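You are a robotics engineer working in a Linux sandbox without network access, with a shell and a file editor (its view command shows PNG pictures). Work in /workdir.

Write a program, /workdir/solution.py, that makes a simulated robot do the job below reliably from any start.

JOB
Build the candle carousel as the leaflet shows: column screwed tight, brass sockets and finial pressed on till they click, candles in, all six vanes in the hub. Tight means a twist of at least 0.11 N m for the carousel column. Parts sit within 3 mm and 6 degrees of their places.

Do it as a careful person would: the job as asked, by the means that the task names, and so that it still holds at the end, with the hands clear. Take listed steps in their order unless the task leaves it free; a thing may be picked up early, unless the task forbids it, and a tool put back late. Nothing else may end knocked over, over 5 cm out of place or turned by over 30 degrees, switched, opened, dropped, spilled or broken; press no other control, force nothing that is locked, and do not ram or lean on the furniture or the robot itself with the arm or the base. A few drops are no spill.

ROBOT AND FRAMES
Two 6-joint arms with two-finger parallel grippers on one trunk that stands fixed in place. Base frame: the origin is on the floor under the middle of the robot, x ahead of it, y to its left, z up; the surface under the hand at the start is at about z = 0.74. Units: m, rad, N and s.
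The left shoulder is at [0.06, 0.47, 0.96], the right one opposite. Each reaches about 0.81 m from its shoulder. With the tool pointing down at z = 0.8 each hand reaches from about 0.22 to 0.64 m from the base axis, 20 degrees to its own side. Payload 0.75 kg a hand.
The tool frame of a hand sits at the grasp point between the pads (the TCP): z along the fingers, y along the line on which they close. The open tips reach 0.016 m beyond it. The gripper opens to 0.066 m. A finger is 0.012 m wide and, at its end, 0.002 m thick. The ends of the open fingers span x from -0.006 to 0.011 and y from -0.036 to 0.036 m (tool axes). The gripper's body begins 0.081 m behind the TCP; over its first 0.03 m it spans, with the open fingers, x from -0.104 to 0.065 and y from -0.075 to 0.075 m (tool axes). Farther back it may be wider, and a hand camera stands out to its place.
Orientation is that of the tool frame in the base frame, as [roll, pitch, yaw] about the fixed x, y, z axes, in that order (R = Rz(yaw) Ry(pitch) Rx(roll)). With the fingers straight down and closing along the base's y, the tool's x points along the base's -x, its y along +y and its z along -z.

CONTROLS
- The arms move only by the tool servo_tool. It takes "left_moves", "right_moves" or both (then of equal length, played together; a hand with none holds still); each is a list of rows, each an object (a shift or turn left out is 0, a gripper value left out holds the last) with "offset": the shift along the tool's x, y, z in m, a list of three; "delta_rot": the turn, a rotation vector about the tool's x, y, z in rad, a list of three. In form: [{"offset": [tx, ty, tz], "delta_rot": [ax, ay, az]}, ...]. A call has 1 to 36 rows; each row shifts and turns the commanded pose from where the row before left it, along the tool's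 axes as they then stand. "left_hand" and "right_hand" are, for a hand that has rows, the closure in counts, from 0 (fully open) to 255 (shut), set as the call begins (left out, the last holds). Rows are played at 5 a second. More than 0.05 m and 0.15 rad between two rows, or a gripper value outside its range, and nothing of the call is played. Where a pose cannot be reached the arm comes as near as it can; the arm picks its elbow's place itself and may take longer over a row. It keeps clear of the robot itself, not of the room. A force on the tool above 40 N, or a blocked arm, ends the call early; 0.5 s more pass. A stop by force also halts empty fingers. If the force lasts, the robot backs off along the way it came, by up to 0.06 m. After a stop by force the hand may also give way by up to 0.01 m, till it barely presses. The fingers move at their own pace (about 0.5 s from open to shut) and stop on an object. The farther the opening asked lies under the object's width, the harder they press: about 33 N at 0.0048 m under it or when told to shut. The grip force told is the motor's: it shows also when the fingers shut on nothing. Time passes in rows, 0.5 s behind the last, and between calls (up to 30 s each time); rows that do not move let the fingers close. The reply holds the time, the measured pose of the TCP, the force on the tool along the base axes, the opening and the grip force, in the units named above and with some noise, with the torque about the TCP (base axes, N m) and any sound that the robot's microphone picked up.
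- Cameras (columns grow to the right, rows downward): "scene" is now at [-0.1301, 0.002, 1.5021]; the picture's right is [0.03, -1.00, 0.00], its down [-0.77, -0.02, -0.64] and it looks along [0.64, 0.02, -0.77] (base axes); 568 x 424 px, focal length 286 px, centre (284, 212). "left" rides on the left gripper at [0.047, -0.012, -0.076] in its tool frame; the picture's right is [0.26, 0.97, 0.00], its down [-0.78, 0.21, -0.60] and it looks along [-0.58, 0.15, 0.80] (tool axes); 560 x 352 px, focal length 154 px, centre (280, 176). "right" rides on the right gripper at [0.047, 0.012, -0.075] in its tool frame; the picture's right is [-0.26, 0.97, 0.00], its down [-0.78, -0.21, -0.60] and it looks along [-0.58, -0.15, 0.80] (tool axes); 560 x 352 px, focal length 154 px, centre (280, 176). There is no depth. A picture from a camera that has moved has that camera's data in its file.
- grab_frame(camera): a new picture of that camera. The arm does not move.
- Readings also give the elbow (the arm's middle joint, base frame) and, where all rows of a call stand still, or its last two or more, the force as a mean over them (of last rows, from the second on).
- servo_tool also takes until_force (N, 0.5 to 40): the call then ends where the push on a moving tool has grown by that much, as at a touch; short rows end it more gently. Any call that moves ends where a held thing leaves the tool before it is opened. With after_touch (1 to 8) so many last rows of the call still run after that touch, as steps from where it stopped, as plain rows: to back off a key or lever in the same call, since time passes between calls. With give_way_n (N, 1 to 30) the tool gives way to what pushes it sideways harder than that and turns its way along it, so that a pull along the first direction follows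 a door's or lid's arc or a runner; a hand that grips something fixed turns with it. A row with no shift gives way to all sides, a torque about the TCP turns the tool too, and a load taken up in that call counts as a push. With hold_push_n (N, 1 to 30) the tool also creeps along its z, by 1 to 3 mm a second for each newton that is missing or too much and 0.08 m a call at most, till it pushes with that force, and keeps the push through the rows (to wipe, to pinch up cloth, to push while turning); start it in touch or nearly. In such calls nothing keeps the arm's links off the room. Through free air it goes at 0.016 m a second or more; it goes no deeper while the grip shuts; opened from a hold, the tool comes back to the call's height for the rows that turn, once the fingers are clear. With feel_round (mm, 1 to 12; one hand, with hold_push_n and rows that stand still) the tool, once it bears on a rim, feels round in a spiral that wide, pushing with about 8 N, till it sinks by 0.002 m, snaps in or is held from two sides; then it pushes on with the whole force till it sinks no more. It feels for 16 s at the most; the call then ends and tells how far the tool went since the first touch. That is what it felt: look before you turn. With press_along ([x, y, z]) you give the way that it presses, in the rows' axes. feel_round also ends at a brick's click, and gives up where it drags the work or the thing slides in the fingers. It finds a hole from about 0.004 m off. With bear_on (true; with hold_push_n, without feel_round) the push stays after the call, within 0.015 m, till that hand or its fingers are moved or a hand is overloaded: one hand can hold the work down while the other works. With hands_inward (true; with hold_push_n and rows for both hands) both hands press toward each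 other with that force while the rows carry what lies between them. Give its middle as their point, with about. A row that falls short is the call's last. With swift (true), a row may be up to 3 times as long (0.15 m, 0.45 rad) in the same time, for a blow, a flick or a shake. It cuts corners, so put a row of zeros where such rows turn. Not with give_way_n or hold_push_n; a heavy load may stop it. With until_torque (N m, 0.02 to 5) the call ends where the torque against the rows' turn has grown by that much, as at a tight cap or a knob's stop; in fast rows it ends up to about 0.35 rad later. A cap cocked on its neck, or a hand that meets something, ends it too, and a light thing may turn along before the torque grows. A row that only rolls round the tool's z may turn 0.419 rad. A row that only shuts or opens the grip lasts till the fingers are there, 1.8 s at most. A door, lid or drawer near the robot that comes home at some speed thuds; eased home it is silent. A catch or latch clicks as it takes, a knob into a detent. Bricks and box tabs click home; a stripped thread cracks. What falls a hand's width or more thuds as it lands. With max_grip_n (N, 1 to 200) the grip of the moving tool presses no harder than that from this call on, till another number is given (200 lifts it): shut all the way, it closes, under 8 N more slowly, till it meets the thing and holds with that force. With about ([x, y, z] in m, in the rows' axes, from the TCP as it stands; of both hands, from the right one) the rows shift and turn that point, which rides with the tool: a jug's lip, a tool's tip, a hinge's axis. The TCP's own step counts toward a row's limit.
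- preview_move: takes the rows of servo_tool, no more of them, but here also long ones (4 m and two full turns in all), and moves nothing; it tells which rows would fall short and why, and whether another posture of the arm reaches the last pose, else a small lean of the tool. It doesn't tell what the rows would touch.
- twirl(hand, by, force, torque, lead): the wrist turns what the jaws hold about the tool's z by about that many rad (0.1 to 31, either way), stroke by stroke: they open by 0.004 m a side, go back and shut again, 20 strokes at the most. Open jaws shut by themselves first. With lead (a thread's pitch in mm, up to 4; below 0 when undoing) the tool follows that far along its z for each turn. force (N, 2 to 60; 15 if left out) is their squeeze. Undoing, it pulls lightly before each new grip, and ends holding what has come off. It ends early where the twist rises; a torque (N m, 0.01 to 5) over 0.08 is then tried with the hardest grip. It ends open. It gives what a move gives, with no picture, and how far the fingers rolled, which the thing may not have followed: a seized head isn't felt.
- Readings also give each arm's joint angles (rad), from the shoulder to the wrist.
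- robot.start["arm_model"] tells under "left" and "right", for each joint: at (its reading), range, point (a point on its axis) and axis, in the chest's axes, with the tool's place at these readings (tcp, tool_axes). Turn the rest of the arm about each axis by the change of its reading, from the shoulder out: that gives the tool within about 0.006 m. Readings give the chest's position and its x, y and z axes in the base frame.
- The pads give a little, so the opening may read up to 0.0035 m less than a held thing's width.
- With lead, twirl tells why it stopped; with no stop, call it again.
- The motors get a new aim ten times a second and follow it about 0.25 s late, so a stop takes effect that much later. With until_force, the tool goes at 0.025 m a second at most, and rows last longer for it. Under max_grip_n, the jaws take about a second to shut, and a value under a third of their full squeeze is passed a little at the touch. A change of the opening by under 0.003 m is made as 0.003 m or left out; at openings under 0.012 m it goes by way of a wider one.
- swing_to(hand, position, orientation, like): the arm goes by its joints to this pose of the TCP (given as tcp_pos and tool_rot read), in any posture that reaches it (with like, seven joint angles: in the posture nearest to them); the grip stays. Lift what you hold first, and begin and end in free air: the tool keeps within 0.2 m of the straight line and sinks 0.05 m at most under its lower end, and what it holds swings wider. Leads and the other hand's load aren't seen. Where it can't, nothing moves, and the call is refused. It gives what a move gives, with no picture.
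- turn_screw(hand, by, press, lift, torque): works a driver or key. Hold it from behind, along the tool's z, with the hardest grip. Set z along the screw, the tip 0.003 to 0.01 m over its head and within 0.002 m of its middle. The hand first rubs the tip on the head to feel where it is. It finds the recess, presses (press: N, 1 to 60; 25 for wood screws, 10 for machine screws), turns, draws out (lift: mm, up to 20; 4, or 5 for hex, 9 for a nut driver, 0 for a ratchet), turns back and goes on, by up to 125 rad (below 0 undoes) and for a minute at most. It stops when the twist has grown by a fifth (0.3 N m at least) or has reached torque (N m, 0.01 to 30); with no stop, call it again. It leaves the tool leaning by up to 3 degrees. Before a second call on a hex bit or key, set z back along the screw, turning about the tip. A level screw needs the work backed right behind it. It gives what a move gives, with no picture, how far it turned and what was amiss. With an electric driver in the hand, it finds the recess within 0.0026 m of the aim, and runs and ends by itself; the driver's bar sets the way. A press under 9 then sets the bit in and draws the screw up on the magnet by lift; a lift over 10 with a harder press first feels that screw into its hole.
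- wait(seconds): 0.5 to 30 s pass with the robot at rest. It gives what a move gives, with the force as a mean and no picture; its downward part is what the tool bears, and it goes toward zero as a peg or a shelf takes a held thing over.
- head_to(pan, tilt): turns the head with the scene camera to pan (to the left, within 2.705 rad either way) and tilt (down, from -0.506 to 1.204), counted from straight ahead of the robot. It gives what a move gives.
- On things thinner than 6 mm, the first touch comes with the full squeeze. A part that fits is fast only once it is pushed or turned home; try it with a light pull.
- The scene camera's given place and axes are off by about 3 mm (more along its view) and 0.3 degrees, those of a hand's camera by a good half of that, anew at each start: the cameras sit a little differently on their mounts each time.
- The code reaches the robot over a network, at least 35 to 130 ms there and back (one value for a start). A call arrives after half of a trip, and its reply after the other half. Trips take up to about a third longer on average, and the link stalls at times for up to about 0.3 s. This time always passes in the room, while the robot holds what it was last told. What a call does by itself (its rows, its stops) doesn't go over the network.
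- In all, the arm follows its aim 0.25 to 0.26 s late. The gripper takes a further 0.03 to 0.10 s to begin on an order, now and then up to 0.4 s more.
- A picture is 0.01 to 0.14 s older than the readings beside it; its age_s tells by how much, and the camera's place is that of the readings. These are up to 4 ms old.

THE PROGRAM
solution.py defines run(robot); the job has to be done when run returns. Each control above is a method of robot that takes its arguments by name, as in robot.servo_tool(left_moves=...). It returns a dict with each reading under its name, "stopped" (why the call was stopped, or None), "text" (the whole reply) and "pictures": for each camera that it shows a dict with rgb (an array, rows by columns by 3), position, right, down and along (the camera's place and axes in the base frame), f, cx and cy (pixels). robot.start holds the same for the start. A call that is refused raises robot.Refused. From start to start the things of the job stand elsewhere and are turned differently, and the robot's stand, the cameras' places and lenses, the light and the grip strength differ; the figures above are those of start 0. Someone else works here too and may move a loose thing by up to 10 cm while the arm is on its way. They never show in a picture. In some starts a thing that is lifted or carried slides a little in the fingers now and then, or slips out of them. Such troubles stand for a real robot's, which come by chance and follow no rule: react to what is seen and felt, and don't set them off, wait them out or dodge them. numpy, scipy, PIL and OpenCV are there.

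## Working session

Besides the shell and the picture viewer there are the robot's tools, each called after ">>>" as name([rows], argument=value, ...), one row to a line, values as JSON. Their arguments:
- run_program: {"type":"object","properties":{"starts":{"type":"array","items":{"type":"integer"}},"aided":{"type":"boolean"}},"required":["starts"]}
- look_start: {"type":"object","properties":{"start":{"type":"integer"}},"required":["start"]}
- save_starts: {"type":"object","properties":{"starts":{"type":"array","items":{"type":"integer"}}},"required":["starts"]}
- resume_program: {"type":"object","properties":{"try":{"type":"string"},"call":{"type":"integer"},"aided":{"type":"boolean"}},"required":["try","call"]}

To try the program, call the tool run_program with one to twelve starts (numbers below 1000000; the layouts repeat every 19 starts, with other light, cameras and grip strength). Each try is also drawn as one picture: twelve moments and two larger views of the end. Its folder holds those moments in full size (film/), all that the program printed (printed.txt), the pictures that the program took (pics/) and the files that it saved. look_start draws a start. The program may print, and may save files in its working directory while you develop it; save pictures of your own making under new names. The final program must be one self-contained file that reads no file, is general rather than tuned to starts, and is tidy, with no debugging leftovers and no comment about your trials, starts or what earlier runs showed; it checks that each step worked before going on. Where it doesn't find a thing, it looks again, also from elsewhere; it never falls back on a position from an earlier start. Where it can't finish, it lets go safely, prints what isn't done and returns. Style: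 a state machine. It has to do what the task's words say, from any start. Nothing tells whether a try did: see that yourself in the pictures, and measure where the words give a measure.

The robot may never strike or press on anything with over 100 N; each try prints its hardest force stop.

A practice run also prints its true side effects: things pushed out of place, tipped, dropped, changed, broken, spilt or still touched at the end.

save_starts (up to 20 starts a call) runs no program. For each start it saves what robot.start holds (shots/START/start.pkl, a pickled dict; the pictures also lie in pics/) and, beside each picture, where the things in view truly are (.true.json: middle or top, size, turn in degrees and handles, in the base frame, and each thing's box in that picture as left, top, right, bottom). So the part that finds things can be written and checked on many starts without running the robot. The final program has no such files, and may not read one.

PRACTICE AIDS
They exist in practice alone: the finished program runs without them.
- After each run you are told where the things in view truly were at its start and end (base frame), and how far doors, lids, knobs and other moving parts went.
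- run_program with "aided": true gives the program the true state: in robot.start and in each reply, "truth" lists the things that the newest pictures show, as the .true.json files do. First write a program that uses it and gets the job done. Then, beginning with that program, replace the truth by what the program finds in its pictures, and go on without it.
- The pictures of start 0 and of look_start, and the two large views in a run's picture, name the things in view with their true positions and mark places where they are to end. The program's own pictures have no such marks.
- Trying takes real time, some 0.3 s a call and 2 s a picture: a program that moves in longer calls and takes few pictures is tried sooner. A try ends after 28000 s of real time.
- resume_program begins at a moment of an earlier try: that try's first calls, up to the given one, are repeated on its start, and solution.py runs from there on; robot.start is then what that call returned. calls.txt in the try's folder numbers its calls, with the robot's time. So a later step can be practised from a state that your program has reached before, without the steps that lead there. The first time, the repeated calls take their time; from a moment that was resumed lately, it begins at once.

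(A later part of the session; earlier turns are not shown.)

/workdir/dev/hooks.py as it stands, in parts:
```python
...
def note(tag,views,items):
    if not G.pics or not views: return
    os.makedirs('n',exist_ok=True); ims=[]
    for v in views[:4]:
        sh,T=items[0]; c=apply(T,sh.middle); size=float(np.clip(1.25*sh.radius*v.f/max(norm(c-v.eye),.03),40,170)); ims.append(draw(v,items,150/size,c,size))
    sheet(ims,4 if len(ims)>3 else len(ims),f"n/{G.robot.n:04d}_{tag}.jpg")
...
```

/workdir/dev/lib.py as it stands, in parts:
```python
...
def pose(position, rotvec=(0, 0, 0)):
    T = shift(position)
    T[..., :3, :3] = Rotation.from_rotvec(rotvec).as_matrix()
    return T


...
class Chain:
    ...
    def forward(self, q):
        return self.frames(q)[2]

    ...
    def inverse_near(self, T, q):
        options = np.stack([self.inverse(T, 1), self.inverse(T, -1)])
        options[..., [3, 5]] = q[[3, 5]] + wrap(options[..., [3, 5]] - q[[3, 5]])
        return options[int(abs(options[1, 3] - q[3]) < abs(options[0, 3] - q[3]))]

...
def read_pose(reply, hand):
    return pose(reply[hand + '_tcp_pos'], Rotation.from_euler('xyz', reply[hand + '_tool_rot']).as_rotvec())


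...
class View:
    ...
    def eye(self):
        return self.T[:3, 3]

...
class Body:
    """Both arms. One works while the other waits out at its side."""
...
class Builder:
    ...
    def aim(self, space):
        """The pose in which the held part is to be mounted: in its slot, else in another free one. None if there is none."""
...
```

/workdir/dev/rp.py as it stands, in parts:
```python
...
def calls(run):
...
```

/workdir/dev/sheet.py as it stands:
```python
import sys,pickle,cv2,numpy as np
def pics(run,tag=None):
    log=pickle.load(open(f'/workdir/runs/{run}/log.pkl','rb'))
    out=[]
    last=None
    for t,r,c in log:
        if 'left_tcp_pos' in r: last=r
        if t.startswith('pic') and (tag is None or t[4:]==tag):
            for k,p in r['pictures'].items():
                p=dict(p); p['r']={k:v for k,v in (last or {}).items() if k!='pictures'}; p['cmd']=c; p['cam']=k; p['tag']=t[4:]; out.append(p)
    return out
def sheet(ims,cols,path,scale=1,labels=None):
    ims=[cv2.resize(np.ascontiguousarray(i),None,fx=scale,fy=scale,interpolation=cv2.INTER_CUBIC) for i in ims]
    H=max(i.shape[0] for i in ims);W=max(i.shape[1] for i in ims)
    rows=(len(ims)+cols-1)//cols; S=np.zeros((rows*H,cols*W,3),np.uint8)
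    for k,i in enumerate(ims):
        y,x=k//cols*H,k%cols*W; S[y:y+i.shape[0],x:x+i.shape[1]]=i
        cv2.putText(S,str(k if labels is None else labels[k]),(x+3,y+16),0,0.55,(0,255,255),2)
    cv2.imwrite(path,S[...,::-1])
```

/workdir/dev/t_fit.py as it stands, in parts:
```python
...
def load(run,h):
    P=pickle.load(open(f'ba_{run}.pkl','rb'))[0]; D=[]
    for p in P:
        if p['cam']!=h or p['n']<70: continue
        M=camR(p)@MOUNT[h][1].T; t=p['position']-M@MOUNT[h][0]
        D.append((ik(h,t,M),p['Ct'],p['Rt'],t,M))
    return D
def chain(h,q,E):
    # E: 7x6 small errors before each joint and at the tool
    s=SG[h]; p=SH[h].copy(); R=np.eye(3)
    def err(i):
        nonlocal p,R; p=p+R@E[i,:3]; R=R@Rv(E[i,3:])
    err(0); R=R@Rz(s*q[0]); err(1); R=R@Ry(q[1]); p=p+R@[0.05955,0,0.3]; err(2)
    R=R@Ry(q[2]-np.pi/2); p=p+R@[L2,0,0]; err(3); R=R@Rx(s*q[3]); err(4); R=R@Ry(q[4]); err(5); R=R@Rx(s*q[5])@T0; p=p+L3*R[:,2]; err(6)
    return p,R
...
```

```bash
cd /workdir/dev; sed -n 1,330p mb_job.py
```

```text
# ---------------------------------------------------------------- building

class Fitting:
    """How a part goes home (mm): its leading point's height in its own frame, how far above its
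    seat it first meets its host and comes to rest, and from how far off it still finds its way.
    A part that clicks has a ledge, at this height, for the fingertips to press on."""

    def __init__(self, lead, touch, rest, capture, ledge=0):
        self.lead, self.touch, self.rest, self.capture = lead / 1000 * EZ, touch / 1000, rest / 1000, capture / 1000
        self.ledge, self.clicks = ledge / 1000, ledge > 0


FITTING = {'column': Fitting(0, 11.5, 5, 1.3), 'socket': Fitting(0, 6.2, 0, 1.3, ledge=10.3),
           'candle': Fitting(0, 14.6, 0, 1.1), 'hub': Fitting(0, 40.3, 0, 1.8),
           'vane': Fitting(-13, 13, 0, 1.1), 'finial': Fitting(0, 10.3, 0, 1.2, ledge=21)}


class Hunch:
    """Where a hole may lie about its mark, given the places where it was not."""

    STEP = 0.00025

    def __init__(self, capture, vague):
        self.capture, self.grid = capture, (np.moveaxis(np.indices((65, 65)), 0, -1) - 32) * self.STEP
        apart = np.sum((self.grid @ np.linalg.inv(0.0007 ** 2 * np.eye(2) + np.outer(vague, vague))) * self.grid, -1)
        self.odds = (1 + apart / 3) ** -2.5

    def best(self):
        chance = ndimage.gaussian_filter(self.odds, 0.6 * self.capture / self.STEP)
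        return self.grid.reshape(-1, 2)[chance.argmax()]

    def rule_out(self, place):
        self.odds *= 1 - 0.9 / (1 + (norm(self.grid - place) / self.capture) ** 6)


class Builder:
    """The state machine. Each state is a method that gives the next state."""

    HOVER = 0.004

    def __init__(self, robot):
        self.rng = np.random.default_rng(0)
        self.body = Body(robot, self.rng)
        self.bench, self.planner = Bench(self.body, self.rng), Planner(self.body.rig, self.body.gripper, self.rng)
        self.model, self.sited, self.tight, self.doubt = None, False, False, False
        self.part = self.slot = self.leg = self.arm = self.stand = None
        self.ghost, self.cleared, self.views = [], [], []
        self.last_seen, self.searches, self.attempts = None, 0, collections.Counter()

    def run(self, state=None):
        state = state or self.survey
        for step in itertools.count():
            checkpoint(self, state)  #dev
            self.attempts[state.__name__] += 1
            if self.attempts[state.__name__] > 18 or step > 900:
                state = self.finish
            try:
                state = state()
            except (Trouble, self.body.robot.Refused) as trouble:
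                print(f'{state.__name__}: {trouble}')
                log('TROUBLE', trouble)  #dev
                state = None if state == self.finish else self.recover
            if state is None:
                break
        undone = [part.kind for part in self.bench.free_slots()]
        undone += [] if self.tight else ['tightening the column']
        print('Not done: ' + ', '.join(undone) if undone else 'The carousel is built.')

    def progress(self):
        self.attempts.clear()
        return self.choose

    # ---- deciding

    def survey(self):
        for arm in self.body.arms.values():
            arm.resync()
            arm.follow(arm.sweep(arm.goal, self.body.waiting_posture(arm)), opening=0.03)
        self.bench.survey()
        return self.choose

    def seek(self):
        """Look for missing parts: first where one was last seen, then all over the table."""
        self.searches += 1
        if self.last_seen is not None and self.searches < 3:
            self.bench.seek(self.last_seen, 0.06 + 0.06 * self.searches, 5)
        else:
            self.bench.seek(self.bench.mat.T[:3, 3], 1.0, 12)
        return self.finish if self.bench.missing() and self.searches > 5 else self.choose

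    def choose_site(self):
        """Pick a place on the mat for the foot where one arm reaches all round the carousel."""
        bench = self.bench
        places = apply(bench.mat.T, box(np.linspace(-0.085, 0.075, 17), np.arange(-0.21, 0.021, 0.01), (0,)))

        def distances(thing):
            return cKDTree(apply(thing.T, thing.shape.skin)[:, :2]).query(places[:, :2])[0]

        places = places[np.min([distances(thing) for thing in bench.fixtures], 0) > 0.1]
        loose = np.array([thing.middle for thing in bench.loose])
        crowd = sum(np.clip(((0.18 if thing.kind == 'vane' else 0.135) - distances(thing)) / 0.035, 0, 1) for thing in bench.loose)
        options = []
        for arm in self.body.arms.values():
            away = (places - arm.chain.shoulder)[:, :2]
            far = np.clip((norm((loose - arm.chain.shoulder)[:, :2]) - 0.58) / 0.08, 0, 1).sum()
            cost = (np.maximum(norm(away) - 0.49, 0) / 0.03) ** 2 + crowd + 0.7 * far + 3 * norm(places - bench.foot.T[:3, 3])
            options += zip(cost, shift(places) @ turn(2, np.arctan2(away[:, 1], away[:, 0])))
        space = Space(self.body.gripper, bench.mat, bench.fixtures)
        for _, T in sorted(options, key=lambda option: option[0]):
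            if self.planner.plan(bench.foot, T, space):
                log('site', mm(apply(inv(bench.mat.T), T[:3, 3])), [round(norm((T[:3, 3] - a.chain.shoulder)[:2]), 3) for a in self.body.arms.values()])  #dev
                self.model = carousel(T)
                return self.choose
        raise Trouble('the foot is out of reach')

    def room_to_be(self):
        """The room around the part in hand, with the carousel as it will stand when its turn comes."""
        return Space(self.body.gripper, self.bench.mat, self.bench.things(self.part) + self.ghost)

    def plan(self, favour=None, rough=False):
        here = self.bench.space(self.part)
        self.leg = self.planner.plan(self.part, self.slot.T, here, self.room_to_be() if self.ghost else None, favour)
        if rough and self.leg is None:
            self.leg = self.planner.rough_plan(self.part, here, favour)
        if self.leg:
            self.arm = self.body.arms[self.leg.hand]
        log('plan', self.part.kind, 'aside' if self.ghost else '', describe(self))  #dev
        return self.leg is not None

    def in_the_way(self, part):
        """Sets up the moving of a part if the carousel would cover it or keep the hand from it."""
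        centre = self.model[0].T[:3, 3]
        rank = sum(norm(other.middle - centre) < norm(part.middle - centre) for other in self.bench.loose if other.kind == part.kind)
        self.part, self.slot = part, [slot for slot in self.model if slot.kind == part.kind][rank]
        self.ghost = self.model[:self.model.index(self.slot)]
        distance = norm((apply(part.T, part.shape.skin) - centre)[:, :2]).min()
        if distance < 0.1 or distance > 0.3:
            return distance < 0.1
        spaces = [Space(self.body.gripper, self.bench.mat, self.bench.fixtures + ghost) for ghost in (self.ghost, [])]
        with_it = self.planner.plan(part, self.slot.T, spaces[0])
        without = with_it and with_it.cost > 3 and self.planner.plan(part, self.slot.T, spaces[1])
        return not with_it or bool(without) and with_it.cost > without.cost + 3

    def clear_site(self):
        """Set aside what is in the way, then bring the foot to its site."""
        for part in self.bench.loose:
            if part not in self.cleared:
                if not self.in_the_way(part):
                    self.cleared.append(part)
                elif self.plan(rough=True):
                    return self.approach
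        self.part, self.slot, self.ghost = self.bench.foot, self.model[0], []
        return self.approach if self.plan() else self.choose_site

    def choose(self):
        """Decide what comes next in the leaflet's order."""
        bench = self.bench
        slots = bench.free_slots()
        parts = [part for part in bench.loose if slots and part.kind == slots[0].kind]
        self.tight &= bench.parts[1] in bench.built
        if self.doubt or self.tight and not slots:
            return self.inspect
        if bench.missing() and (self.searches < 3 or not parts):
            return self.seek
        if not self.sited:
            return self.clear_site if self.model else self.choose_site
        if not self.tight and bench.parts[1] in bench.built:
            return self.screw
        near = min((arm.chain.shoulder for arm in self.body.arms.values()), key=lambda p: norm(p - bench.foot.middle))
        slots = sorted((slot for slot in slots if slot.kind == slots[0].kind), key=lambda slot: -norm(slot.middle - near))
        parts.sort(key=lambda part: (part is not self.part) * norm(part.middle - bench.foot.middle))
        self.ghost = []
        for rough, self.slot, self.part in itertools.product((False, True), slots[:2], parts):
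            if self.plan(rough=rough):
                return self.approach
        raise Trouble(f'no way to take a {self.slot.kind}')

    # ---- taking

    def approach(self):
        """Look at the part from close by, and plan its grip anew on what is seen."""
        bench, arm, part, before = self.bench, self.arm, self.part, self.part.T @ self.leg.grip
        space = bench.space()
        marks = apply(before, Gripper.TIP + box(*[(-0.012, 0.012)] * 2, (-0.005,)))
        self.views = self.body.look_from(arm, glances(arm, space, before @ shift(0, 0, -0.03), marks, 3, self.rng), space)
        if not self.views:
            raise Trouble('no room to look at it')
        if not bench.refit(part, self.views):
            return self.lose(part.middle)
        if not self.plan(before, rough=part is not bench.foot):
            return self.choose
        move = inv(before) @ part.T @ self.leg.grip
        alike_ = self.arm is arm and norm(move[:3, 3]) < 0.025 and norm(rotvec(move)) < 0.7
        return self.grasp if alike_ or self.attempts['approach'] % 3 == 0 else self.approach

    def lose(self, place):
        """The part is not where it was thought to be."""
        self.last_seen, self.searches = place, 0
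        if self.part is self.bench.foot:
            self.bench.built[:1], self.doubt = [self.part], True
        elif self.part in self.bench.loose:
            self.bench.loose.remove(self.part)
        return self.choose

    def grasp(self):
        bench, arm, part, leg = self.bench, self.arm, self.part, self.leg
        tool = part.T @ leg.grip
        self.body.travel(arm, arm.chain.inverse(tool @ shift(0, 0, -Planner.BACK)), bench.space(), opening=leg.opening)
        arm.ease(tool @ shift(0, 0, -0.02), tool @ shift(0, 0, -0.008))
        view = arm.look()
        fit = refine(part.shape, part.T, self.views + [view], bench.around(part), reach=(2, 1.5, 1.2), spread=(0.002, 0.015))
        own = refine(part.shape, fit.T, [view], bench.around(part), reach=(1.5,), spread=(1e-4, 0.002))
        log('close', round(fit.score, 2), round(own.score, 2), change(part.T, fit.T, part.shape))  #dev
        note('close', [view], [(part.shape, fit.T)])  #dev
        if own.score < 0.3 and own.seen > 15:
            arm.glide(tool @ shift(0, 0, -Planner.BACK))
            return self.approach
        T = fit.T
        miss = arm.settle(T @ leg.grip, within=(0.001, 0.001, 0.025), tries=6)
        planned, held = inv(leg.grip), inv(arm.T) @ T
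        arm.rest(6, opening=0, max_grip_n=HANDLING[part.kind].squeeze)
        log('shut', mm(miss[:3]), 'width', mm(arm.opening), mm(leg.width))  #dev
        if arm.empty or not (leg.rough or -0.004 < arm.opening - leg.width < 0.0015):
            raise Trouble(f'the fingers did not close on the {part.kind} as meant')
        x, _, z = apply(held @ leg.grip, Gripper.TIP)
        arm.load = part.shape, shift(x, 0, z) @ turn(1, rotvec(held @ leg.grip)[1]) @ shift(-Gripper.TIP) @ planned
        arm.pace, arm.heard = HANDLING[part.kind].pace, ''
        (bench.built if part is bench.foot else bench.loose).remove(part)
        if part.kind in RACK_PLACES:
            for drawn in shift(0, 0, np.array([0.005, 0.011, 0.018])) @ arm.T:
                arm.settle(drawn, held[:3, 3], (0.0015, 0.0025, 0.04), tries=2)
        arm.glide(shift(0, 0, HANDLING[part.kind].rise) @ T @ leg.grip, 0.008, rest=2)
        self.check_grip(arm.look())
        return self.mount if leg.final and part is not bench.foot else self.set_down

    def check_grip(self, view, least=0.0):
        """Follow any sliding of the held part between the fingers, beyond a least distance. Gives its turn."""
        arm, (shape, held) = self.arm, self.arm.load
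        if arm.empty:
            raise Trouble(f'the {self.part.kind} has left the fingers')
        lens = copy.copy(view)
        lens.T, lens.hiders = arm.seat, []
        fit = find_held(shape, held, lens, -arm.T[2, :3])
        log('held', round(fit.score, 2), round(fit.seen), change(held, fit.T, shape), 'w', mm(arm.opening), truth(Thing(self.part.kind, arm.T @ fit.T)))  #dev
        note('held', [lens], [(shape, fit.T), (shape, held)])  #dev
        if fit.score > 0.35 and norm(apply(fit.T, shape.corners) - apply(held, shape.corners)).max() > least:
            arm.load = shape, fit.T
        return norm(rotvec(arm.load[1] @ inv(held)))

    # ---- putting

    def let_go(self):
        arm = self.arm
        arm.nudge(np.zeros(6), rest=1)
        T = arm.T @ arm.load[1]
        arm.rest(4, opening=self.leg.opening, max_grip_n=200)
        arm.load = None
        return T

    def back_off(self):
        self.arm.glide(self.arm.T @ shift(0, 0, -Planner.BACK), 0.01)

    def set_down(self):
        """Put the held part on the mat: where it was planned, else wherever there is room."""
        bench, arm, part, leg = self.bench, self.arm, self.part, self.leg
        space = bench.space()
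        target = None if leg.target is None else self.planner.target(part.kind, arm, leg, space, leg.target[None])
        if target is None and part is not bench.foot:
            target = self.planner.spot(part, arm, leg, self.room_to_be())
        if target is None:
            target = part.T
        self.body.travel(arm, arm.chain.inverse(shift(0, 0, HANDLING[part.kind].rise) @ target @ inv(arm.load[1])), space, rest=2)
        self.check_grip(arm.look())
        tool = target @ inv(arm.load[1])
        arm.ease(shift(0, 0, 0.011) @ tool, shift(0, 0, 0.004) @ tool)
        arm.settle(shift(0, 0, 0.003) @ tool, within=(0.004, 0.002, 0.025), tries=4)
        end = arm.sink(Gripper.TIP, apply(tool, Gripper.TIP)[2] - 0.0005)
        log('down', mm(end - apply(tool, Gripper.TIP)))  #dev
        part.place = shift(*(self.let_go()[:2, 3] - target[:2, 3]), 0) @ target
        (bench.built if part is bench.foot else bench.loose).insert(0, part)
        self.back_off()
        if part is bench.foot:
            self.sited = leg.target is not None
            return self.progress()
        return self.progress() if self.ghost and not leg.rough else self.choose

    def aim(self, space):
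        """The pose in which the held part is to be mounted: in its slot, else in another free one. None if there is none."""
        bench, order = self.bench, self.slot.shape.order or 48
        for self.slot in [self.slot] + [slot for slot in bench.parts if slot.kind == self.slot.kind]:
            if self.slot in bench.built or self.slot.host not in bench.built:
                continue
            goal = self.planner.target(self.slot.kind, self.arm, self.leg, space, self.slot.T @ turn(2, 2 * np.pi * np.arange(order) / order))
            if goal is not None:
                return goal
        return None

    def mount(self):
        """Find the held part's place by sight, then feel for it."""
        bench, arm, fitting = self.bench, self.arm, FITTING[self.slot.kind]
        space, rise = bench.space(), shift(0, 0, HANDLING[self.slot.kind].rise)
        goal = self.aim(space)
        if goal is None or self.attempts['mount'] % 4 == 0:
            self.leg.target = None
            return self.set_down
        marks = apply(goal, fitting.lead + fitting.touch * EZ + ring(0.009, 0, 6))
        views = self.body.look_from(arm, glances(arm, space, rise @ goal @ inv(arm.load[1]), marks, 3, self.rng), space)
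        if not views:
            raise Trouble('no room to look at its place')
        self.check_grip(views[-1])
        if not bench.refit_built(self.slot.host, views) or bench.shows(self.slot, views):
            bench.refind_carousel()
            return self.mount
        if norm(apply(goal, self.slot.shape.middle) - self.slot.middle) > 0.012:
            return self.mount
        goal = alike(self.slot.T, goal, self.slot.shape.order)
        self.body.travel(arm, arm.chain.inverse(rise @ goal @ inv(arm.load[1])), bench.space())
        if self.feel_for(goal):
            return self.release
        arm.glide(shift(0, 0, rise[2, 3] - fitting.touch - self.HOVER) @ arm.T, 0.01)
        return self.mount

    def feel_for(self, goal):
        """Lower the held part at one likely spot after another till it goes in; false if it has not."""
        arm, slot, fitting = self.arm, self.slot, FITTING[self.slot.kind]
        lever = norm(apply(arm.load[1], fitting.lead) - Gripper.TIP)
        hunch = Hunch(fitting.capture, np.cross(arm.T[:3, 1], EZ)[:2] * (0.0005 + 0.012 * lever))
        arm.ease(shift(0, 0, fitting.touch + 0.008) @ goal @ inv(arm.load[1]))
        for _ in range(5):
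```

```bash
cd /workdir/dev; sed -n 331,540p mb_job.py; cat hooks.py sol.sh build.sh
```

```text
            tool, point, aim = goal @ inv(arm.load[1]), apply(arm.load[1], fitting.lead), np.r_[hunch.best(), fitting.touch]
            mark, way = apply(goal, fitting.lead), arm.rates(point)[:3, 1]
            arm.settle(shift(aim + self.HOVER * way / way[2]) @ tool, point)
            reached = arm.sink(point, mark[2] + fitting.touch - 0.0045, self.HOVER + 0.0025) - mark
            log('peck', mm(aim[:2]), mm(reached), 'tool', mm(reached * [1, 1, 0] @ tool[:3, :3]))  #dev
            if (self.press_home if slot.kind == 'socket' else self.slide_home)(shift(*reached[:2], 0) @ goal, reached[2]):
                return True
            hunch.rule_out(reached[:2])
            arm.glide(shift(*reached[:2], fitting.touch + 0.006) @ goal @ inv(arm.load[1]), 0.006, rest=2)
            view = arm.look()
            if self.check_grip(view, 0.0012) > 0.07:
                break
            if slot.kind == 'vane':
                self.bench.follow_spin(slot.host, view)
                goal = slot.T
        return False

    def slide_home(self, goal, height):
        """Take a part that has come down to this height on to its seat; false if it has not found its way."""
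        arm, fitting = self.arm, FITTING[self.slot.kind]
        tool, point, seat = goal @ inv(arm.load[1]), apply(arm.load[1], fitting.lead), apply(goal, fitting.lead)[2]
        if height > fitting.touch - 0.003:
            return False
        while height > fitting.rest + 0.007:
            level = max(height - 0.008, fitting.rest + 0.004)
            arm.settle(shift(0, 0, level) @ tool, point, (0.001, 0.002, 0.03), tries=2)
            height = apply(arm.T, point)[2] - seat
            log('slide', mm(level), mm(apply(arm.T, point) - apply(tool, point)), arm.force)  #dev
            if height > level + 0.005:
                break
        height = arm.sink(point, seat + fitting.rest - 0.001)[2] - seat
        log('sunk', mm(height), arm.force)  #dev
        return fitting.clicks or height < fitting.touch - 0.005

    def press_home(self, goal, _):
        """Let the fingertips slide down on to a socket's flange, and press; false if it stays on top of its pin."""
        arm, (shape, held), ledge = self.arm, self.arm.load, FITTING['socket'].ledge * EZ
        arm.rest(2, max_grip_n=6)
        arm.press(apply(goal @ inv(held), Gripper.TIP) * [1, 1, 0] + apply(goal, ledge) * EZ, 30)
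        if arm.heard or apply(arm.T, Gripper.TIP)[2] < apply(goal, ledge)[2] + 0.0025:
            return True
        arm.rest(4, max_grip_n=200)
        arm.load = shape, shift((Gripper.TIP - apply(held, ledge)) * EZ) @ held
        return False

    def release(self):
        slot, foot = self.slot, self.bench.foot
        self.bench.built.append(slot)
        T = self.let_go()
        if slot.kind == 'hub':
            slot.place = alike(slot.place, inv(slot.host.T) @ T, 0)
        if self.arm.heard:
            foot.place = shift(*(T[:2, 3] - slot.T[:2, 3]), 0) @ foot.T
        self.back_off()
        self.stand = self.arm.T
        return self.check

    def check(self):
        """See that the part stays in its place with the fingers off."""
        bench, arm, slot, fitting = self.bench, self.arm, self.slot, FITTING[self.slot.kind]
        space = bench.space()
        views = self.body.look_from(arm, glances(arm, space, self.stand, apply(slot.T, slot.shape.probes[0][::6]), 2, self.rng), space)
        views = views or [arm.look()]
        if slot.kind not in ('column', 'finial'):
            bench.refit_built(slot if slot.kind == 'hub' else slot.host, views)
        expected = shift(0, 0, fitting.rest) @ slot.T
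        fit = max((refine(slot.shape, shift(0, 0, height) @ expected, views, bench.around(slot), reach=(4, 3, 2, 1.5, 1.2), spread=(0.003, 0.06))
                   for height in np.arange(0, fitting.touch - fitting.rest, 0.004)), key=lambda fit: fit.score - 5 * fit.T[2, 3])
        log('check', slot.kind, round(fit.score, 2), round(fit.seen), change(expected, fit.T, slot.shape), arm.heard, truth(slot))  #dev
        note('check', views, [(slot.shape, fit.T)])  #dev
        self.part, off = Thing(slot.kind, fit.T), fit.T[:3, 3] - expected[:3, 3]
        if arm.heard and fitting.clicks:
            return self.progress()
        if fit.score > 0.3 and norm(off[:2]) < 0.004:
            if off[2] < 0.0022 and (self.attempts['reseat'] > 1 or not fitting.clicks):
                return self.progress()
            if self.attempts['check'] % 3:
                return self.reseat
            bench.built.remove(slot)
            bench.loose.append(self.part)
            return self.choose
        count = len(bench.built)
        bench.refind_carousel()
        if len(bench.built) < count:
            return self.lose(slot.middle)
        return self.check if slot in bench.built and self.attempts['check'] % 3 else self.progress()

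    def reseat(self):
        """Press home a part that sits high or askew in its place."""
        arm, slot, leg, fitting = self.arm, self.slot, self.leg, FITTING[self.slot.kind]
        order, lean = slot.shape.order or 48, unit(self.part.T[:3, 2] * [1, 1, 0])
        poses = shift(self.part.T[:3, 3] - slot.T[:3, 3]) @ slot.T @ turn(2, 2 * np.pi * np.arange(order) / order)
        T = self.planner.target(slot.kind, arm, leg, self.bench.space(slot), poses, -0.3 * abs((poses @ leg.grip)[:, :3, 1] @ lean))
        if T is None:
            raise Trouble(f'no room to press the {slot.kind}')
        tool, opening = T @ leg.grip, leg.opening
        if slot.kind == 'finial':
            tool, opening = shift(0, 0, T[2, 3] + fitting.ledge + 0.003 - apply(tool, Gripper.TIP)[2]) @ tool, 0.009
        self.body.travel(arm, arm.chain.inverse(tool @ shift(0, 0, -Planner.BACK)), self.bench.space(), opening=opening)
        arm.ease(tool @ shift(0, 0, -0.02), tool @ shift(0, 0, -0.008))
        arm.settle(tool, within=(0.0006, 0.001, 0.02))
        if slot.kind != 'finial':
            arm.rest(8, opening=0, max_grip_n=6)
        log('reseat', mm(arm.opening), abs(tool[:3, 1] @ lean), truth(slot))  #dev
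        arm.press(apply(tool, Gripper.TIP), 30 if fitting.clicks else 7)
        arm.rest(4, opening=leg.opening, max_grip_n=200)
        self.back_off()
        return self.check

    # ---- screwing

    def screw(self):
        """Turn the column down from above, stroke by stroke, till the twist has risen and stays up."""
        bench, column = self.bench, self.bench.parts[1]
        arm = self.arm = min(self.body.arms.values(), key=lambda arm: norm(arm.chain.shoulder - column.middle))
        space, side = bench.space(), arm.chain.side

        def grip(height, roll):
            q = arm.chain.inverse(column.T @ hand_pose(height * EZ))
            return arm.chain.forward(np.r_[q[:5], side * roll])

        above = grip(0.215, -2.6)
        views = self.body.look_from(arm, glances(arm, space, above, apply(column.T, ring(0.012, 0.12, 6)), 3, self.rng), space)
        fit = refine(column.shape, shift(0, 0, 0.003) @ column.T, views, bench.around(column), reach=(6, 4, 3, 2, 1.5, 1.2),
                     spread=(0.004, 0.004, 0.004, 0.02, 0.02, 0.1))
        log('column', round(fit.score, 2), change(column.T, fit.T, column.shape))  #dev
        note('column', views, [(column.shape, fit.T)])  #dev
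        if fit.score < 0.35:
            bench.refind_carousel()
            return self.screw
        bench.foot.place = shift(*(fit.T[:2, 3] - column.T[:2, 3]), 0) @ bench.foot.T
        self.body.travel(arm, arm.chain.inverse(above), space, opening=0.046)
        height, twists = 0.11 + fit.T[2, 3] - column.T[2, 3], [0.03]
        arm.ease(grip(height + 0.05, -2.6), grip(height + 0.025, -2.6), grip(height + 0.003, -2.6))
        for stroke in range(9):
            arm.settle(grip(height, -2.6), np.zeros(3), (0.0007, 0.002, 0.02))
            arm.rest(6, opening=0, max_grip_n=24 if stroke < 6 else 200)
            if not 0.018 < arm.opening < 0.029:
                raise Trouble('the fingers did not close on the column')
            roll, high = -2.6, 0
            while roll < 2.79 and high < 3:
                roll = min(2.8, roll + (0.25 if high else 0.6 if stroke > 2 else 1.35))
                height = arm.T[2, 3] - column.T[2, 3]
                arm.roll(grip(height, roll), 6)
                twist = (arm.reply[arm.hand + '_wrist_torque'][2] + arm.rest()[arm.hand + '_wrist_torque'][2]) / 2
                rise = twist - min(np.median(twists), 0.05)
                high = 3 if rise > 0.22 else high + 1 if rise > 0.13 else 0
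                twists.append(twist)
            log('stroke', stroke, mm(height), mm(arm.opening), mm(arm.T[:2, 3] - column.T[:2, 3]), np.round(twists[-9:], 2))  #dev
            arm.nudge(np.zeros(6), rest=1)
            arm.rest(3, opening=0.044)
            self.tight = high == 3
            if self.tight:
                break
            height = max(0.11, height)
            arm.follow(arm.sweep(arm.goal, arm.chain.inverse(grip(height + 0.002, -2.6))))
            arm.resync()
        arm.glide(shift(0, 0, 0.1) @ arm.T, 0.015)
        bench.refind_carousel()
        return self.progress() if self.tight else self.choose

    # ---- ending

    def inspect(self):
        """See that everything is still on the carousel."""
        self.doubt, count = False, len(self.bench.built)
        self.bench.refind_carousel()
        if len(self.bench.built) < count:
            self.last_seen, self.searches = self.bench.foot.middle, 0
        return self.finish if self.tight and not self.bench.free_slots() else self.choose

    def recover(self):
        """After a mishap: get clear, and carry on with the part if it is still held."""
        arm, self.doubt = self.body.busy, self.sited
        if arm is None or self.model is None and not self.bench.loose:
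            return self.choose if self.bench.loose else self.survey
        arm.resync()
        if arm.load:
            arm.rest(5, opening=0)
            final = self.leg.final and self.part is not self.bench.foot
            arrived = final and norm(apply(arm.T, arm.load[1][:3, 3]) - self.slot.T[:3, 3]) < FITTING[self.slot.kind].touch + 0.008
            if arrived and (arm.heard or arm.empty):
                return self.release
            if not arm.empty:
                with contextlib.suppress(Trouble):
                    arm.glide(shift(0, 0, 0.6 * HANDLING[self.part.kind].rise) @ arm.T, 0.01)
                arm.rest(2, max_grip_n=HANDLING[self.part.kind].squeeze)
                return self.mount if final else self.set_down
        dropped, arm.load = arm.load, None
        arm.rest(3, opening=min(max(arm.opening, self.leg.width if dropped else 0) + 0.012, Gripper.WIDEST), max_grip_n=200)
        with contextlib.suppress(Trouble):
            arm.glide(arm.T @ shift(0, 0, -0.03), 0.01)
        return self.lose(apply(arm.T, Gripper.TIP)) if dropped else self.choose

    def finish(self):
        """Put down what is still held, and take the hand out of the way."""
        if self.arm and self.arm.load:
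            self.leg.target = None
            self.set_down()
        self.body.park(self.bench.space())


def run(robot):
    Builder(robot).run()
"""dev hooks, injected into lib"""
import pickle, time, os, sys, io
import numpy as np, cv2
import lib
from lib import *
from sheet import sheet
exec(open('/workdir/dev/rec.py').read().replace("if extra: print(","if extra: log("))
class G: robot=None; f=None; t0=time.time(); quiet=False; stop=None; pics=True; echo=False; skip=()
def log(*a):
    if G.f is None: G.f=open('log.txt','a')
    line=f"{getattr(G.robot,'n',0)} "+' '.join(str(x) for x in a).replace('np.float64','').replace('  ',' ').replace('[ ','[')
    G.f.write(line+'\n'); G.f.flush()
    if G.echo: print(line)
def change(A,B,shape):
    if not shape.order: B=alike(B,A,0)
    return f"d{mm(B[:3,3]-A[:3,3])} r{deg(rotvec(B@inv(A)))}"
def draw(view,items,scale=3,centre=None,size=60):
    c=view.project(apply(items[0][1],items[0][0].middle) if centre is None else centre)[0]
    M=np.array([[scale,0,scale*(size-c[0])],[0,scale,scale*(size-c[1])]],float)
    im=cv2.warpAffine(view.rgb,M,(int(2*size*scale),)*2,flags=cv2.INTER_CUBIC)
    for k,(sh,T) in list(enumerate(items))[::-1]:
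        X,px,*_=seen_edges(sh,T,view,[],most=200)
        for p in px@M[:,:2].T+M[:,2]: cv2.circle(im,tuple(np.rint(p*16).astype(int)),8,[(0,255,255),(255,0,255),(0,255,0),(80,80,255)][k%4],-1,cv2.LINE_AA,4)
    return im
def note(tag,views,items):
    if not G.pics or not views: return
    os.makedirs('n',exist_ok=True); ims=[]
    for v in views[:4]:
        sh,T=items[0]; c=apply(T,sh.middle); size=float(np.clip(1.25*sh.radius*v.f/max(norm(c-v.eye),.03),40,170)); ims.append(draw(v,items,150/size,c,size))
    sheet(ims,4 if len(ims)>3 else len(ims),f"n/{G.robot.n:04d}_{tag}.jpg")
def describe(B):
    if not B.leg: return 'NONE'
    if B.leg.rough: L=B.leg; W=B.part.T@L.grip; return f"ROUGH {L.hand} {L.cost:.1f} @{mm(apply(inv(B.bench.mat.T),B.part.middle)[:2])} open {mm(L.opening)} lean {deg(angle_between(W[:3,2],-EZ))} y {L.grip[:3,1].round(2)}"
    steps,poses,costs=B.planner.steps; g=B.planner.grips[B.part.kind]; o=[]
    for p,k,c,s in steps:
        W=poses[p]@g.poses[c,s]
        o.append(f"{'LR'[k]}{deg(angle_between(W[:3,2],-EZ)):.0f}"+('' if p==1 else f"@{mm(apply(inv(B.bench.mat.T),poses[p][:3,3])[:2]).round().astype(int)}t{deg(angle_between(poses[p][:3,2],EZ)):.0f}")+f"({costs[p,k,c,s]:.1f})")
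    return f"{B.leg.cost:.1f} w{mm(B.leg.width)} "+' '.join(o)
class Pk(pickle.Pickler):
    def persistent_id(s,o):
        if isinstance(o,Shape): return ('shape',[k for k,v in SHAPES.items() if v is o][0])
        if o is G.robot and o is not None: return ('robot',)
        if isinstance(o,Gripper): return ('gripper',)
        if isinstance(o,Planner): return ('planner',)
def dump(B,state,path):
    keep=[(a.depths,) for a in B.body.arms.values()]
    for a in B.body.arms.values(): a.depths={}
    for v in getattr(B,'views',[]): v.cache={}
    with open(path,'wb') as f: Pk(f).dump((B,state,G.robot.n))
    for a,k in zip(B.body.arms.values(),keep): a.depths=k[0]
def restore(path,robot):
    g=Gripper()
    class Un(pickle.Unpickler):
        def persistent_load(s,i): return SHAPES[i[1]] if i[0]=='shape' else {'robot':robot,'gripper':g,'planner':None}[i[0]]
    B,state,n=Un(open(path,'rb')).load(); [a.__dict__.setdefault('pace',1.0) for a in B.body.arms.values()]; B.planner=Planner(B.body.rig,g,B.rng); B.bench.__dict__.setdefault('begun',set()); B.__dict__.setdefault('doubt',False)
    if robot is not None: robot.n=n
    G.robot=robot
    return B,state
def checkpoint(B,state):
    name=state.__name__; log('==',name,B.part.kind if B.part else '',f'{time.time()-G.t0:.0f}s')
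    if name in('choose','mount','screw','inspect','recover') and G.pics: os.makedirs('s',exist_ok=True); dump(B,name,f's/{G.robot.n:04d}_{name}.pkl')
    if name=='choose' and B.sited and int(os.getcwd().split('start')[-1].split('/')[0] if 'start' in os.getcwd() else -1) in G.skip:
        be=B.bench; be.parts=[p for p in be.parts if p.kind not in('socket','candle')]
    if G.stop and G.stop(B,name): raise Stop()
class Stop(Exception): pass
def truth(thing):
    L=[t for t in getattr(G.robot,'truth',None) or [] if thing.kind in t['name'].split()[-1]]
    if not L: return ''
    t=min(L,key=lambda t:norm(np.array(t['centre'])-thing.middle))
    return f"TRUE d{mm(np.array(t['centre'])-thing.middle)} tilt {t['tilt']}/{deg(angle_between(thing.T[:3,2],EZ)):.0f}"+(f" yaw {t['yaw']:.0f}/{deg(np.arctan2(thing.T[1,0],thing.T[0,0])):.0f}" if thing.shape.order else '')
for k in ('truth','log','note','change','describe','checkpoint','mm','deg'): setattr(lib,k,globals()[k])
def start(robot,path=None,stop=None):
    G.robot=robot=Recorder(robot,1 if path else 0); G.stop=stop
    try:
        if path: B,state=restore('/workdir/runs/'+path,robot); B.run(getattr(B,state))
        else: Builder(robot).run()
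    except Stop: print('stopped at',robot.n)
    print('calls',robot.n,f'{time.time()-G.t0:.0f}s cpu {time.process_time():.0f}s')
#!/bin/bash
# sol.sh [checkpoint|-] [max troubles] [stop expr]: installs a dev solution with a frozen copy of the library
cd /workdir/dev; ./mk.sh; python3 -c "import lib" || exit 1
P=None; [ -n "$1" ] && [ "$1" != "-" ] && P="'$1'"
cat > /workdir/solution.py <<EOT
import sys; sys.path.insert(0,'/workdir/dev')
from hooks import *
count=[0]; G.skip=[$SKIP]
def stop(B,name):
    count[0]+=name in('recover','seek')
    return count[0]>${2:-3} or (${3:-False})
def run(robot): start(robot,$P,stop)
EOT
#!/bin/bash
# builds the self-contained program as /workdir/dev/final.py
cd /workdir/dev; ./mk.sh; grep -v '#dev$' lib.py > final.py; python3 -c "import final" && python3 -m pyflakes final.py 2>/dev/null; wc final.py; grep -nE "\b(log|note|checkpoint|truth|mm|deg)\(" final.py | grep -v "self.note\|def note"
```

```bash
cd /workdir/dev; cat ../solution.py; cat t_servo.py; cat rec.py; ls ../runs/042_start21
```

```text
import sys; sys.path.insert(0,'/workdir/dev')
from hooks import *
def run(robot):
    G.robot=robot=Recorder(robot,0); rng=np.random.default_rng(int(robot.start['left_tcp_pos'][0]*1e4)); body=Body(robot,rng); arm=body.arms['right']; out=[]
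    arm.resync(); home=arm.chain.inverse(hand_pose([.46,-.25,0.97],.5,0.05)); Z=[{'offset':[0,0,0]}]; mid=np.array([0,-24,-7.5,0,0,0])/1e3
    arm.send(arm.rows(home[None])+Z*2)
    def go(tag,x,n):
        q0=arm.q; arm.steer(q0+x,n,2); out.append((tag,n,x*1e3,(arm.q-q0)*1e3,q0))
    for k in range(110):
        n=[1,3,8][k%3]
        x=mid.copy(); x[1]=-.044+home[1]-.012-arm.q[1]; go('up',x,n)
        for _ in range(2):
            x=mid.copy()
            for j,s in((0,.008),(4,.018)) if rng.random()<.6 else ((2,.02),(3,.018)): x[j]+=s*rng.uniform(.15,1)*np.sign(home[j]-arm.q[j])
            go('nudge',x,n)
        x=mid.copy(); x[1]=.008; x[2]+=rng.choice([-.004,0,.004]); go('sink',x,n)
    pickle.dump(out,open('out.pkl','wb'))
from hooks import *
import glob
out=[]
for run in ['038_start19','038_start21','038_start24','038_start27','038_start29','038_start34','038_start32']:
    B,_=restore(sorted(glob.glob(f'/workdir/runs/{run}/s/*.pkl'))[0],None); aim={}; i=0; q0={}; r0={}; a0={}
    with open(f'/workdir/runs/{run}/calls.pkl','rb') as f:
        while True:
            try: n,k,r=pickle.load(f)
            except Exception: break
            if isinstance(r,dict) and 'left_tcp_pos' in r:
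                for h in HANDS:
                    arm=B.body.arms[h]; moved=True; rows=k.get(h+'_moves',[]) if isinstance(k,dict) else []
                    if i==0: aim[h]=read_pose(r,h)
                    elif n=='swing_to' and k['hand']==h: aim[h]=pose(k['position'],Rotation.from_euler('xyz',k['orientation']).as_rotvec())
                    elif rows:
                        for row in rows: aim[h]=aim[h]@pose(row['offset'],row.get('delta_rot',[0,0,0]))
                        if r['stopped']: aim[h]=read_pose(r,h)
                    else: moved=False
                    arm.note(r); q=arm.q; qa=arm.chain.inverse_near(aim[h],arm.readings); qa=qa+arm.chain.offsets(qa)
                    if moved and i: out.append(dict(run=int(run[-2:]),i=i,h=h,n=n,rows=len(rows),mv=sum('delta_rot' in x for x in rows),q0=q0[h],r0=r0[h],r=arm.readings,q=q,a=qa,a0=a0[h],F=arm.force,M=np.array(r[h+'_wrist_torque']),t=r['t'],text=r['text'] if len(r['text'])<0 else '',stopped=r['stopped']))
                    q0[h]=q; r0[h]=arm.readings; a0[h]=qa
            i+=1
pickle.dump(out,open('/tmp/servo.pkl','wb')); print(len(out))

import pickle, time, os, sys
np.set_printoptions(suppress=True, precision=4, linewidth=190)
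class Recorder:
    """dev only: counts and logs calls"""
    def __init__(s, robot, n=0):
        s.robot, s.start, s.n, s.Refused = robot, robot.start, n, robot.Refused
        s.f = open('calls.pkl', 'ab'); s.last = robot.start; s.truth = None
        if not n: pickle.dump(('start', {}, robot.start), s.f)
    def __getattr__(s, name):
        def call(**k):
            s.n += 1
            try: r = getattr(s.robot, name)(**k)
            except s.Refused as e:
                print('REFUSED', s.n, name, e); pickle.dump((name, k, e.args), s.f); raise
            if r.get('truth'): s.truth = r['truth']
            light = dict(r); light['pictures'] = {c: {**p, 'rgb': cv2.imencode('.png', np.ascontiguousarray(p['rgb']), [cv2.IMWRITE_PNG_COMPRESSION, 1])[1]} for c, p in r.get('pictures', {}).items()}
            pickle.dump((name, k, light), s.f); s.f.flush()
            if 'left_tcp_pos' in r:
                s.last = r
                extra = [l for l in r['text'].split('\n') if l and not l.startswith(('left', 'right', 'chest', 'head', 't:', 'stops so'))]
                if extra: print(f'   [{s.n} {name} t={r["t"]}]', ' | '.join(extra))
            return r
        return call
def mm(v): return np.round(np.asarray(v) * 1000, 1)
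def deg(v): return np.round(np.degrees(v), 1)
calls.pkl
calls.txt
film
film.png
pics
printed.txt
solution.py
```

```bash
cd /workdir/dev; cat st.py lg.sh pk.py ds.py; python3 st.py 038
```

```text
"""st.py RUNS: per-run digest"""
import sys,re,glob
for pat in sys.argv[1:]:
  for d in sorted(glob.glob(f'/workdir/runs/{pat}*')):
    out=[]; n=0; kind=''; l='0'
    for l in open(d+'/log.txt'):
        w=l.split()
        if len(w)<2: continue
        if w[1]=='peck': n+=1
        if w[1]=='check':
            t=re.search(r'tilt (\d+)/',l); out.append(f"{w[2][:2]}{n}"+('' if float(w[3])>.3 else '?')+('t'+t.group(1) if t and int(t.group(1))>(5 if w[2]=='vane' else 2) else '')); n=0
        if w[1]=='down': out.append('.')
        if w[1]=='reseat': out.append('RESEAT')
        if w[1]=='TROUBLE': out.append(f"[{w[0]} {' '.join(w[2:])[:70].replace('stopped in row','stop').replace('the ','')}]")
        if w[1]=='==' and w[2] in('seek','inspect','finish','screw'): out.append(f'{w[2]}@{w[0]}')
    print(d.split('/')[-1],l.split()[0],' '.join(out).replace('. ','.'))
#!/bin/bash
# lg.sh RUN from to [all]
if [ -z "$4" ]; then X='^[0-9]* \(pins\|stroke\|slide\|press\|close\|== \|sunk\|shut\|peck\)'; else X='^zzz'; fi
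awk -v a=$2 -v b=$3 '$1>=a && $1<=b' /workdir/runs/$1/log.txt | grep -v "$X" | sed 's/ r\[[^]]*\]//; s/stopped in row/stop/; s/the commanded pose.*//' | uniq | cut -c1-150
"""pk.py RUN a b: lead point vs slot per call (state from the checkpoint after)"""
from hooks import *
import glob
run=sys.argv[1]; a,b=map(int,sys.argv[2:4]); i=0
ck=sorted(glob.glob(f'/workdir/runs/{run}/s/*mount.pkl')); 
c=[c for c in ck if int(os.path.basename(c)[:4])<=a][-1] if len(sys.argv)<5 else [c for c in ck if int(os.path.basename(c)[:4])>=b][0]
B,_=restore(c,None); arm=B.arm; F=FITTING[B.slot.kind]; q0=None; aim=None; h=arm.hand
with open(f'/workdir/runs/{run}/calls.pkl','rb') as f:
    while i<=b:
        n,k,r=pickle.load(f)
        if isinstance(r,dict) and 'left_tcp_pos' in r:
            if i==0: aim=read_pose(r,h)
            elif n=='swing_to' and k['hand']==h: aim=pose(k['position'],Rotation.from_euler('xyz',k['orientation']).as_rotvec())
            elif h+'_moves' in k:
                for row in k[h+'_moves']: aim=aim@pose(row['offset'],row.get('delta_rot',[0,0,0]))
                if r['stopped']: aim=read_pose(r,h)
            if i>=a:
                arm.note(r); q=arm.q; qa=arm.chain.inverse_near(aim,arm.readings); qa=qa+arm.chain.offsets(qa)
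                print(i,mm(apply(arm.T@arm.load[1],F.lead)-apply(B.slot.T,F.lead)),'dq',mm(q-q0).round().astype(int) if q0 is not None else q.round(2),'lag',mm(qa-q).round().astype(int),np.round(arm.force).astype(int)); q0=q
        i+=1
print(mm(arm.play))
"""datasets of recorded views"""
from hooks import *
import glob
G.pics=False; G.f=open('/dev/null','w')
class Stub:
    def __init__(s,r): s.r=r
    def grab_frame(s,camera): return s.r
def events(run,tag,count):
    """yields (n,B,views,truth,line) for log lines starting with tag"""
    L={}
    for l in open(f'/workdir/runs/{run}/log.txt'):
        if l.split(' ',1)[-1].startswith(tag): L.setdefault(int(l.split()[0]),l.strip())
    ck=sorted(glob.glob(f'/workdir/runs/{run}/s/*.pkl')); ns=[int(os.path.basename(c)[:4]) for c in ck]
    f=open(f'/workdir/runs/{run}/calls.pkl','rb'); i=-1; pics=[]; last=None
    while L and i<max(L):
        try: n,k,r=pickle.load(f)
        except Exception: break
        i+=1
        if not isinstance(r,dict): continue
        if 'left_tcp_pos' in r: last=r
        if n=='grab_frame': pics=pics[-13:]+[(k['camera'],r,last)]
        if i in L:
            js=[j for j in range(len(ns)) if ns[j]<i or (tag=='held' and ns[j]==i and 'mount' in ck[j])]
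            B,st=restore(ck[js[-1]],None); views=[]; B.state=st
            for cam,r,rep in pics[-count:]:
                p=r['pictures'][cam]
                if p['rgb'].ndim<3: p['rgb']=cv2.imdecode(p['rgb'],cv2.IMREAD_COLOR)
                arm=B.body.arms[cam]; arm.note(rep); arm.robot=Stub(r)
                if rep[cam+'_grip_force']<3: arm.load=None
                views.append(arm.look()); arm.robot=None
            tr={}
            for _,r,rep in pics[-count:]:
                for t in (r.get('truth') or rep['truth']): tr[(t['name'],tuple(np.round(np.array(t['centre'])/.004)))]=t
            yield i,B,views,list(tr.values()),L[i]
038_start19 1878 ......co1 screw@279 .so1 .so1 .so1 .seek@676 .so2? ca10 .ca3 .ca3 [1268 a pose is out of reach] .inspect@1282 ca5 hu1 va1 va1 RESEAT va0 va1 va2 va4 va2 RESEAT va0 .fi1 RESEAT fi0 inspect@1865 finish@1878
038_start21 1661 ....co1 screw@202 so1 so1 so1? .so1 ca1 ca1 ca1 ca1 hu4 .va1 .va1 va1 ......
038_start22 64 
038_start24 2075 ...co1 screw@178 so1 so1 .so1? .so1? ca1 ca1 ca1 ca1 hu12 .va1 ..va18 va2 .va1 .va1 .[1738 stop 12 (right hand): force on tool passed its limit] [1744 stop 9 (right hand): arm was blocked (hand on something ] .inspect@1760 seek@1773 seek@1823 seek@1873 seek@1924 seek@1974 seek@2024 finish@2074
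038_start27 1891 inspect@72 ..co2 screw@193 .so1 .so1? .so1 .so1? .ca16 ..ca16 ca2 .ca1 hu1 va1 va1 va1 va4 va2 va1 .fi4 RESEAT fi0 inspect@1879 finish@1891
038_start29 1873 ....co1 screw@210 so1 so1 so1 .so1? ca1 ca1 ca1 ca1 hu2 .va3 va3 ..va1 ..va4 [1280 stop 11 (left hand): held thing left tool; comma] inspect@1284 seek@1296 ...seek@1611 seek@1623 .seek@1722 seek@1772 seek@1822 finish@1873
038_start32 1049 seek@65 seek@115 seek@166 ....co1 screw@359 screw@379 [513 stop 6 (left hand): held thing left tool; comman] inspect@517 seek@529 seek@551 seek@574 .so4 so7? seek@927 seek@950 seek@973 [1049 stop 5 (left hand): force on tool passed its limit a]
038_start34 1827 ..co2 screw@182 .so1 .so1 .so1 .so1? [622 stop 5 (left hand): held thing left tool; comman] inspect@626 seek@638 ca3 .ca19 ca1 .ca1 hu2 va1 va1 seek@1362 va1 va2 va1 va3? va0 .[1645 there is no clear way] inspect@1648 fi2 RESEAT fi0 inspect@1724 seek@1736 seek@1759 [1782 no way to take a socket] inspect@1785 [1797 no way to take a candle] inspect@1800 [1812 no way to take a socket] inspect@1815 finish@1827
038_start35 65 
```

```bash
cd /workdir/dev; cat > t_042.py <<'EOF'
from hooks import *
class R:
    def __init__(s,st): s.start=st
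rows_=[]
for run in ['042_start21','042_start24']:
    f=open(f'/workdir/runs/{run}/calls.pkl','rb'); n,k,st=pickle.load(f)
    body=Body(R(st),None); arm=body.arms['right']; h='right'; i=0; aim=read_pose(st,h); q0=arm.q
    while True:
        try: n,k,r=pickle.load(f)
        except Exception: break
        i+=1
        if not isinstance(r,dict): continue
        rows=k.get(h+'_moves',[])
        if n=='swing_to': aim=pose(k['position'],Rotation.from_euler('xyz',k['orientation']).as_rotvec())
        for row in rows: aim=aim@pose(row['offset'],row.get('delta_rot',[0,0,0]))
        arm.note(r); q=arm.q; qa=arm.chain.inverse_near(aim,arm.readings)
        if i>2:
            kk=(i-3)//4; tag=['up','nudge','nudge','sink'][(i-3)%4]
            rows_.append((run[-2:],kk,tag,[1,3,8][kk%3],(qa-q0)*1e3,(q-q0)*1e3,q0,(arm.chain.forward(q)[:3,3]-arm.chain.forward(q0)[:3,3])*1e3,(arm.chain.forward(q0+np.eye(6)[1]*(q-q0))[:3,3]-arm.chain.forward(q0)[:3,3])*1e3))
        q0=q
for run in('21','24'):
    print([ (r[1],r[6].round(2)) for r in rows_ if r[0]==run and r[2]=='up'][::12])
for n in (1,3,8):
    S=[r for r in rows_ if r[2]=='sink' and r[3]==n and r[1]<45]
    D=np.array([r[5] for r in S]); L=np.array([r[7]-r[8] for r in S])
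    print('sink',n,len(S),'mean',D.mean(0).round(1),'sd',D.std(0).round(1),'lat',L.mean(0).round(2),L.std(0).round(2))
mid=np.array([0,-24,-7.5,0,0,0])
for n in (1,3,8):
    S=[r for r in rows_ if r[2]=='nudge' and r[3]==n and r[1]<45]
    X=np.array([r[4]-mid for r in S]); D=np.array([r[5] for r in S]); o=[]
    for j in (0,2,3,4):
        m=abs(X[:,j])>0.9; mv=m&(abs(D[:,j])>1)
        o.append(f"j{j} moved {mv.sum()}/{m.sum()} lag {np.mean((X[mv,j]-D[mv,j])*np.sign(X[mv,j])):.1f}±{np.std((X[mv,j]-D[mv,j])*np.sign(X[mv,j])):.1f} idle sd {D[~m,j].std():.1f}")
    print('nudge',n,' | '.join(o))
EOF
python3 t_042.py
```

```text
[(0, array([ 0.51,  0.32,  1.46, -0.  ,  1.34,  0.01])), (12, array([0.5 , 0.32, 1.43, 0.01, 1.32, 0.01])), (24, array([ 0.5 ,  0.32,  1.41, -0.01,  1.34,  0.02])), (36, array([ 0.51,  0.33,  1.36, -0.  ,  1.39,  0.05])), (48, array([ 0.51,  0.33,  1.28, -0.03,  1.47,  0.06])), (60, array([ 0.52,  0.33,  1.14, -0.03,  1.59,  0.08])), (72, array([ 0.52,  0.33,  0.88, -0.11,  1.76,  0.14]))]
[(0, array([0.51, 0.33, 1.45, 0.  , 1.34, 0.01])), (12, array([ 0.5 ,  0.32,  1.43, -0.  ,  1.35,  0.03])), (24, array([ 0.5 ,  0.33,  1.43, -0.03,  1.33,  0.04])), (36, array([0.51, 0.33, 1.43, 0.01, 1.34, 0.07])), (48, array([ 0.5 ,  0.32,  1.42, -0.03,  1.38,  0.1 ])), (60, array([ 0.51,  0.34,  1.3 , -0.  ,  1.65,  0.12])), (72, array([ 0.5 ,  0.34,  1.  , -0.  ,  1.98,  0.15]))]
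sink 1 30 mean [ 0.2 12.3  0.1 -0.5 -0.1  0.1] sd [0.7 2.8 2.3 1.5 2.5 1.1] lat [-0.02 -0.02 -0.04] [0.4  0.35 0.68]
sink 3 30 mean [-0.  12.2 -0.  -0.9  0.1  0.1] sd [0.6 2.3 1.8 1.7 2.6 0.9] lat [ 0.07 -0.17  0.01] [0.41 0.31 0.53]
sink 8 30 mean [ 0.  13.2 -0.7 -1.2  0.7 -0.1] sd [0.7 2.6 2.6 1.6 2.6 1.1] lat [ 0.11 -0.18  0.19] [0.5  0.5  0.79]
nudge 1 j0 moved 23/40 lag 1.6±1.4 idle sd 1.0 | j2 moved 15/20 lag 5.8±3.5 idle sd 2.2 | j3 moved 20/20 lag 2.4±2.0 idle sd 1.5 | j4 moved 26/40 lag 4.1±3.9 idle sd 1.9
nudge 3 j0 moved 21/42 lag 1.7±1.3 idle sd 0.7 | j2 moved 12/18 lag 6.8±4.3 idle sd 1.2 | j3 moved 16/18 lag 3.1±2.5 idle sd 1.5 | j4 moved 29/42 lag 5.7±2.7 idle sd 1.4
nudge 8 j0 moved 20/32 lag 2.1±1.5 idle sd 1.3 | j2 moved 20/28 lag 7.6±2.7 idle sd 2.1 | j3 moved 23/28 lag 1.5±2.4 idle sd 1.3 | j4 moved 26/32 lag 5.9±3.3 idle sd 2.6
```

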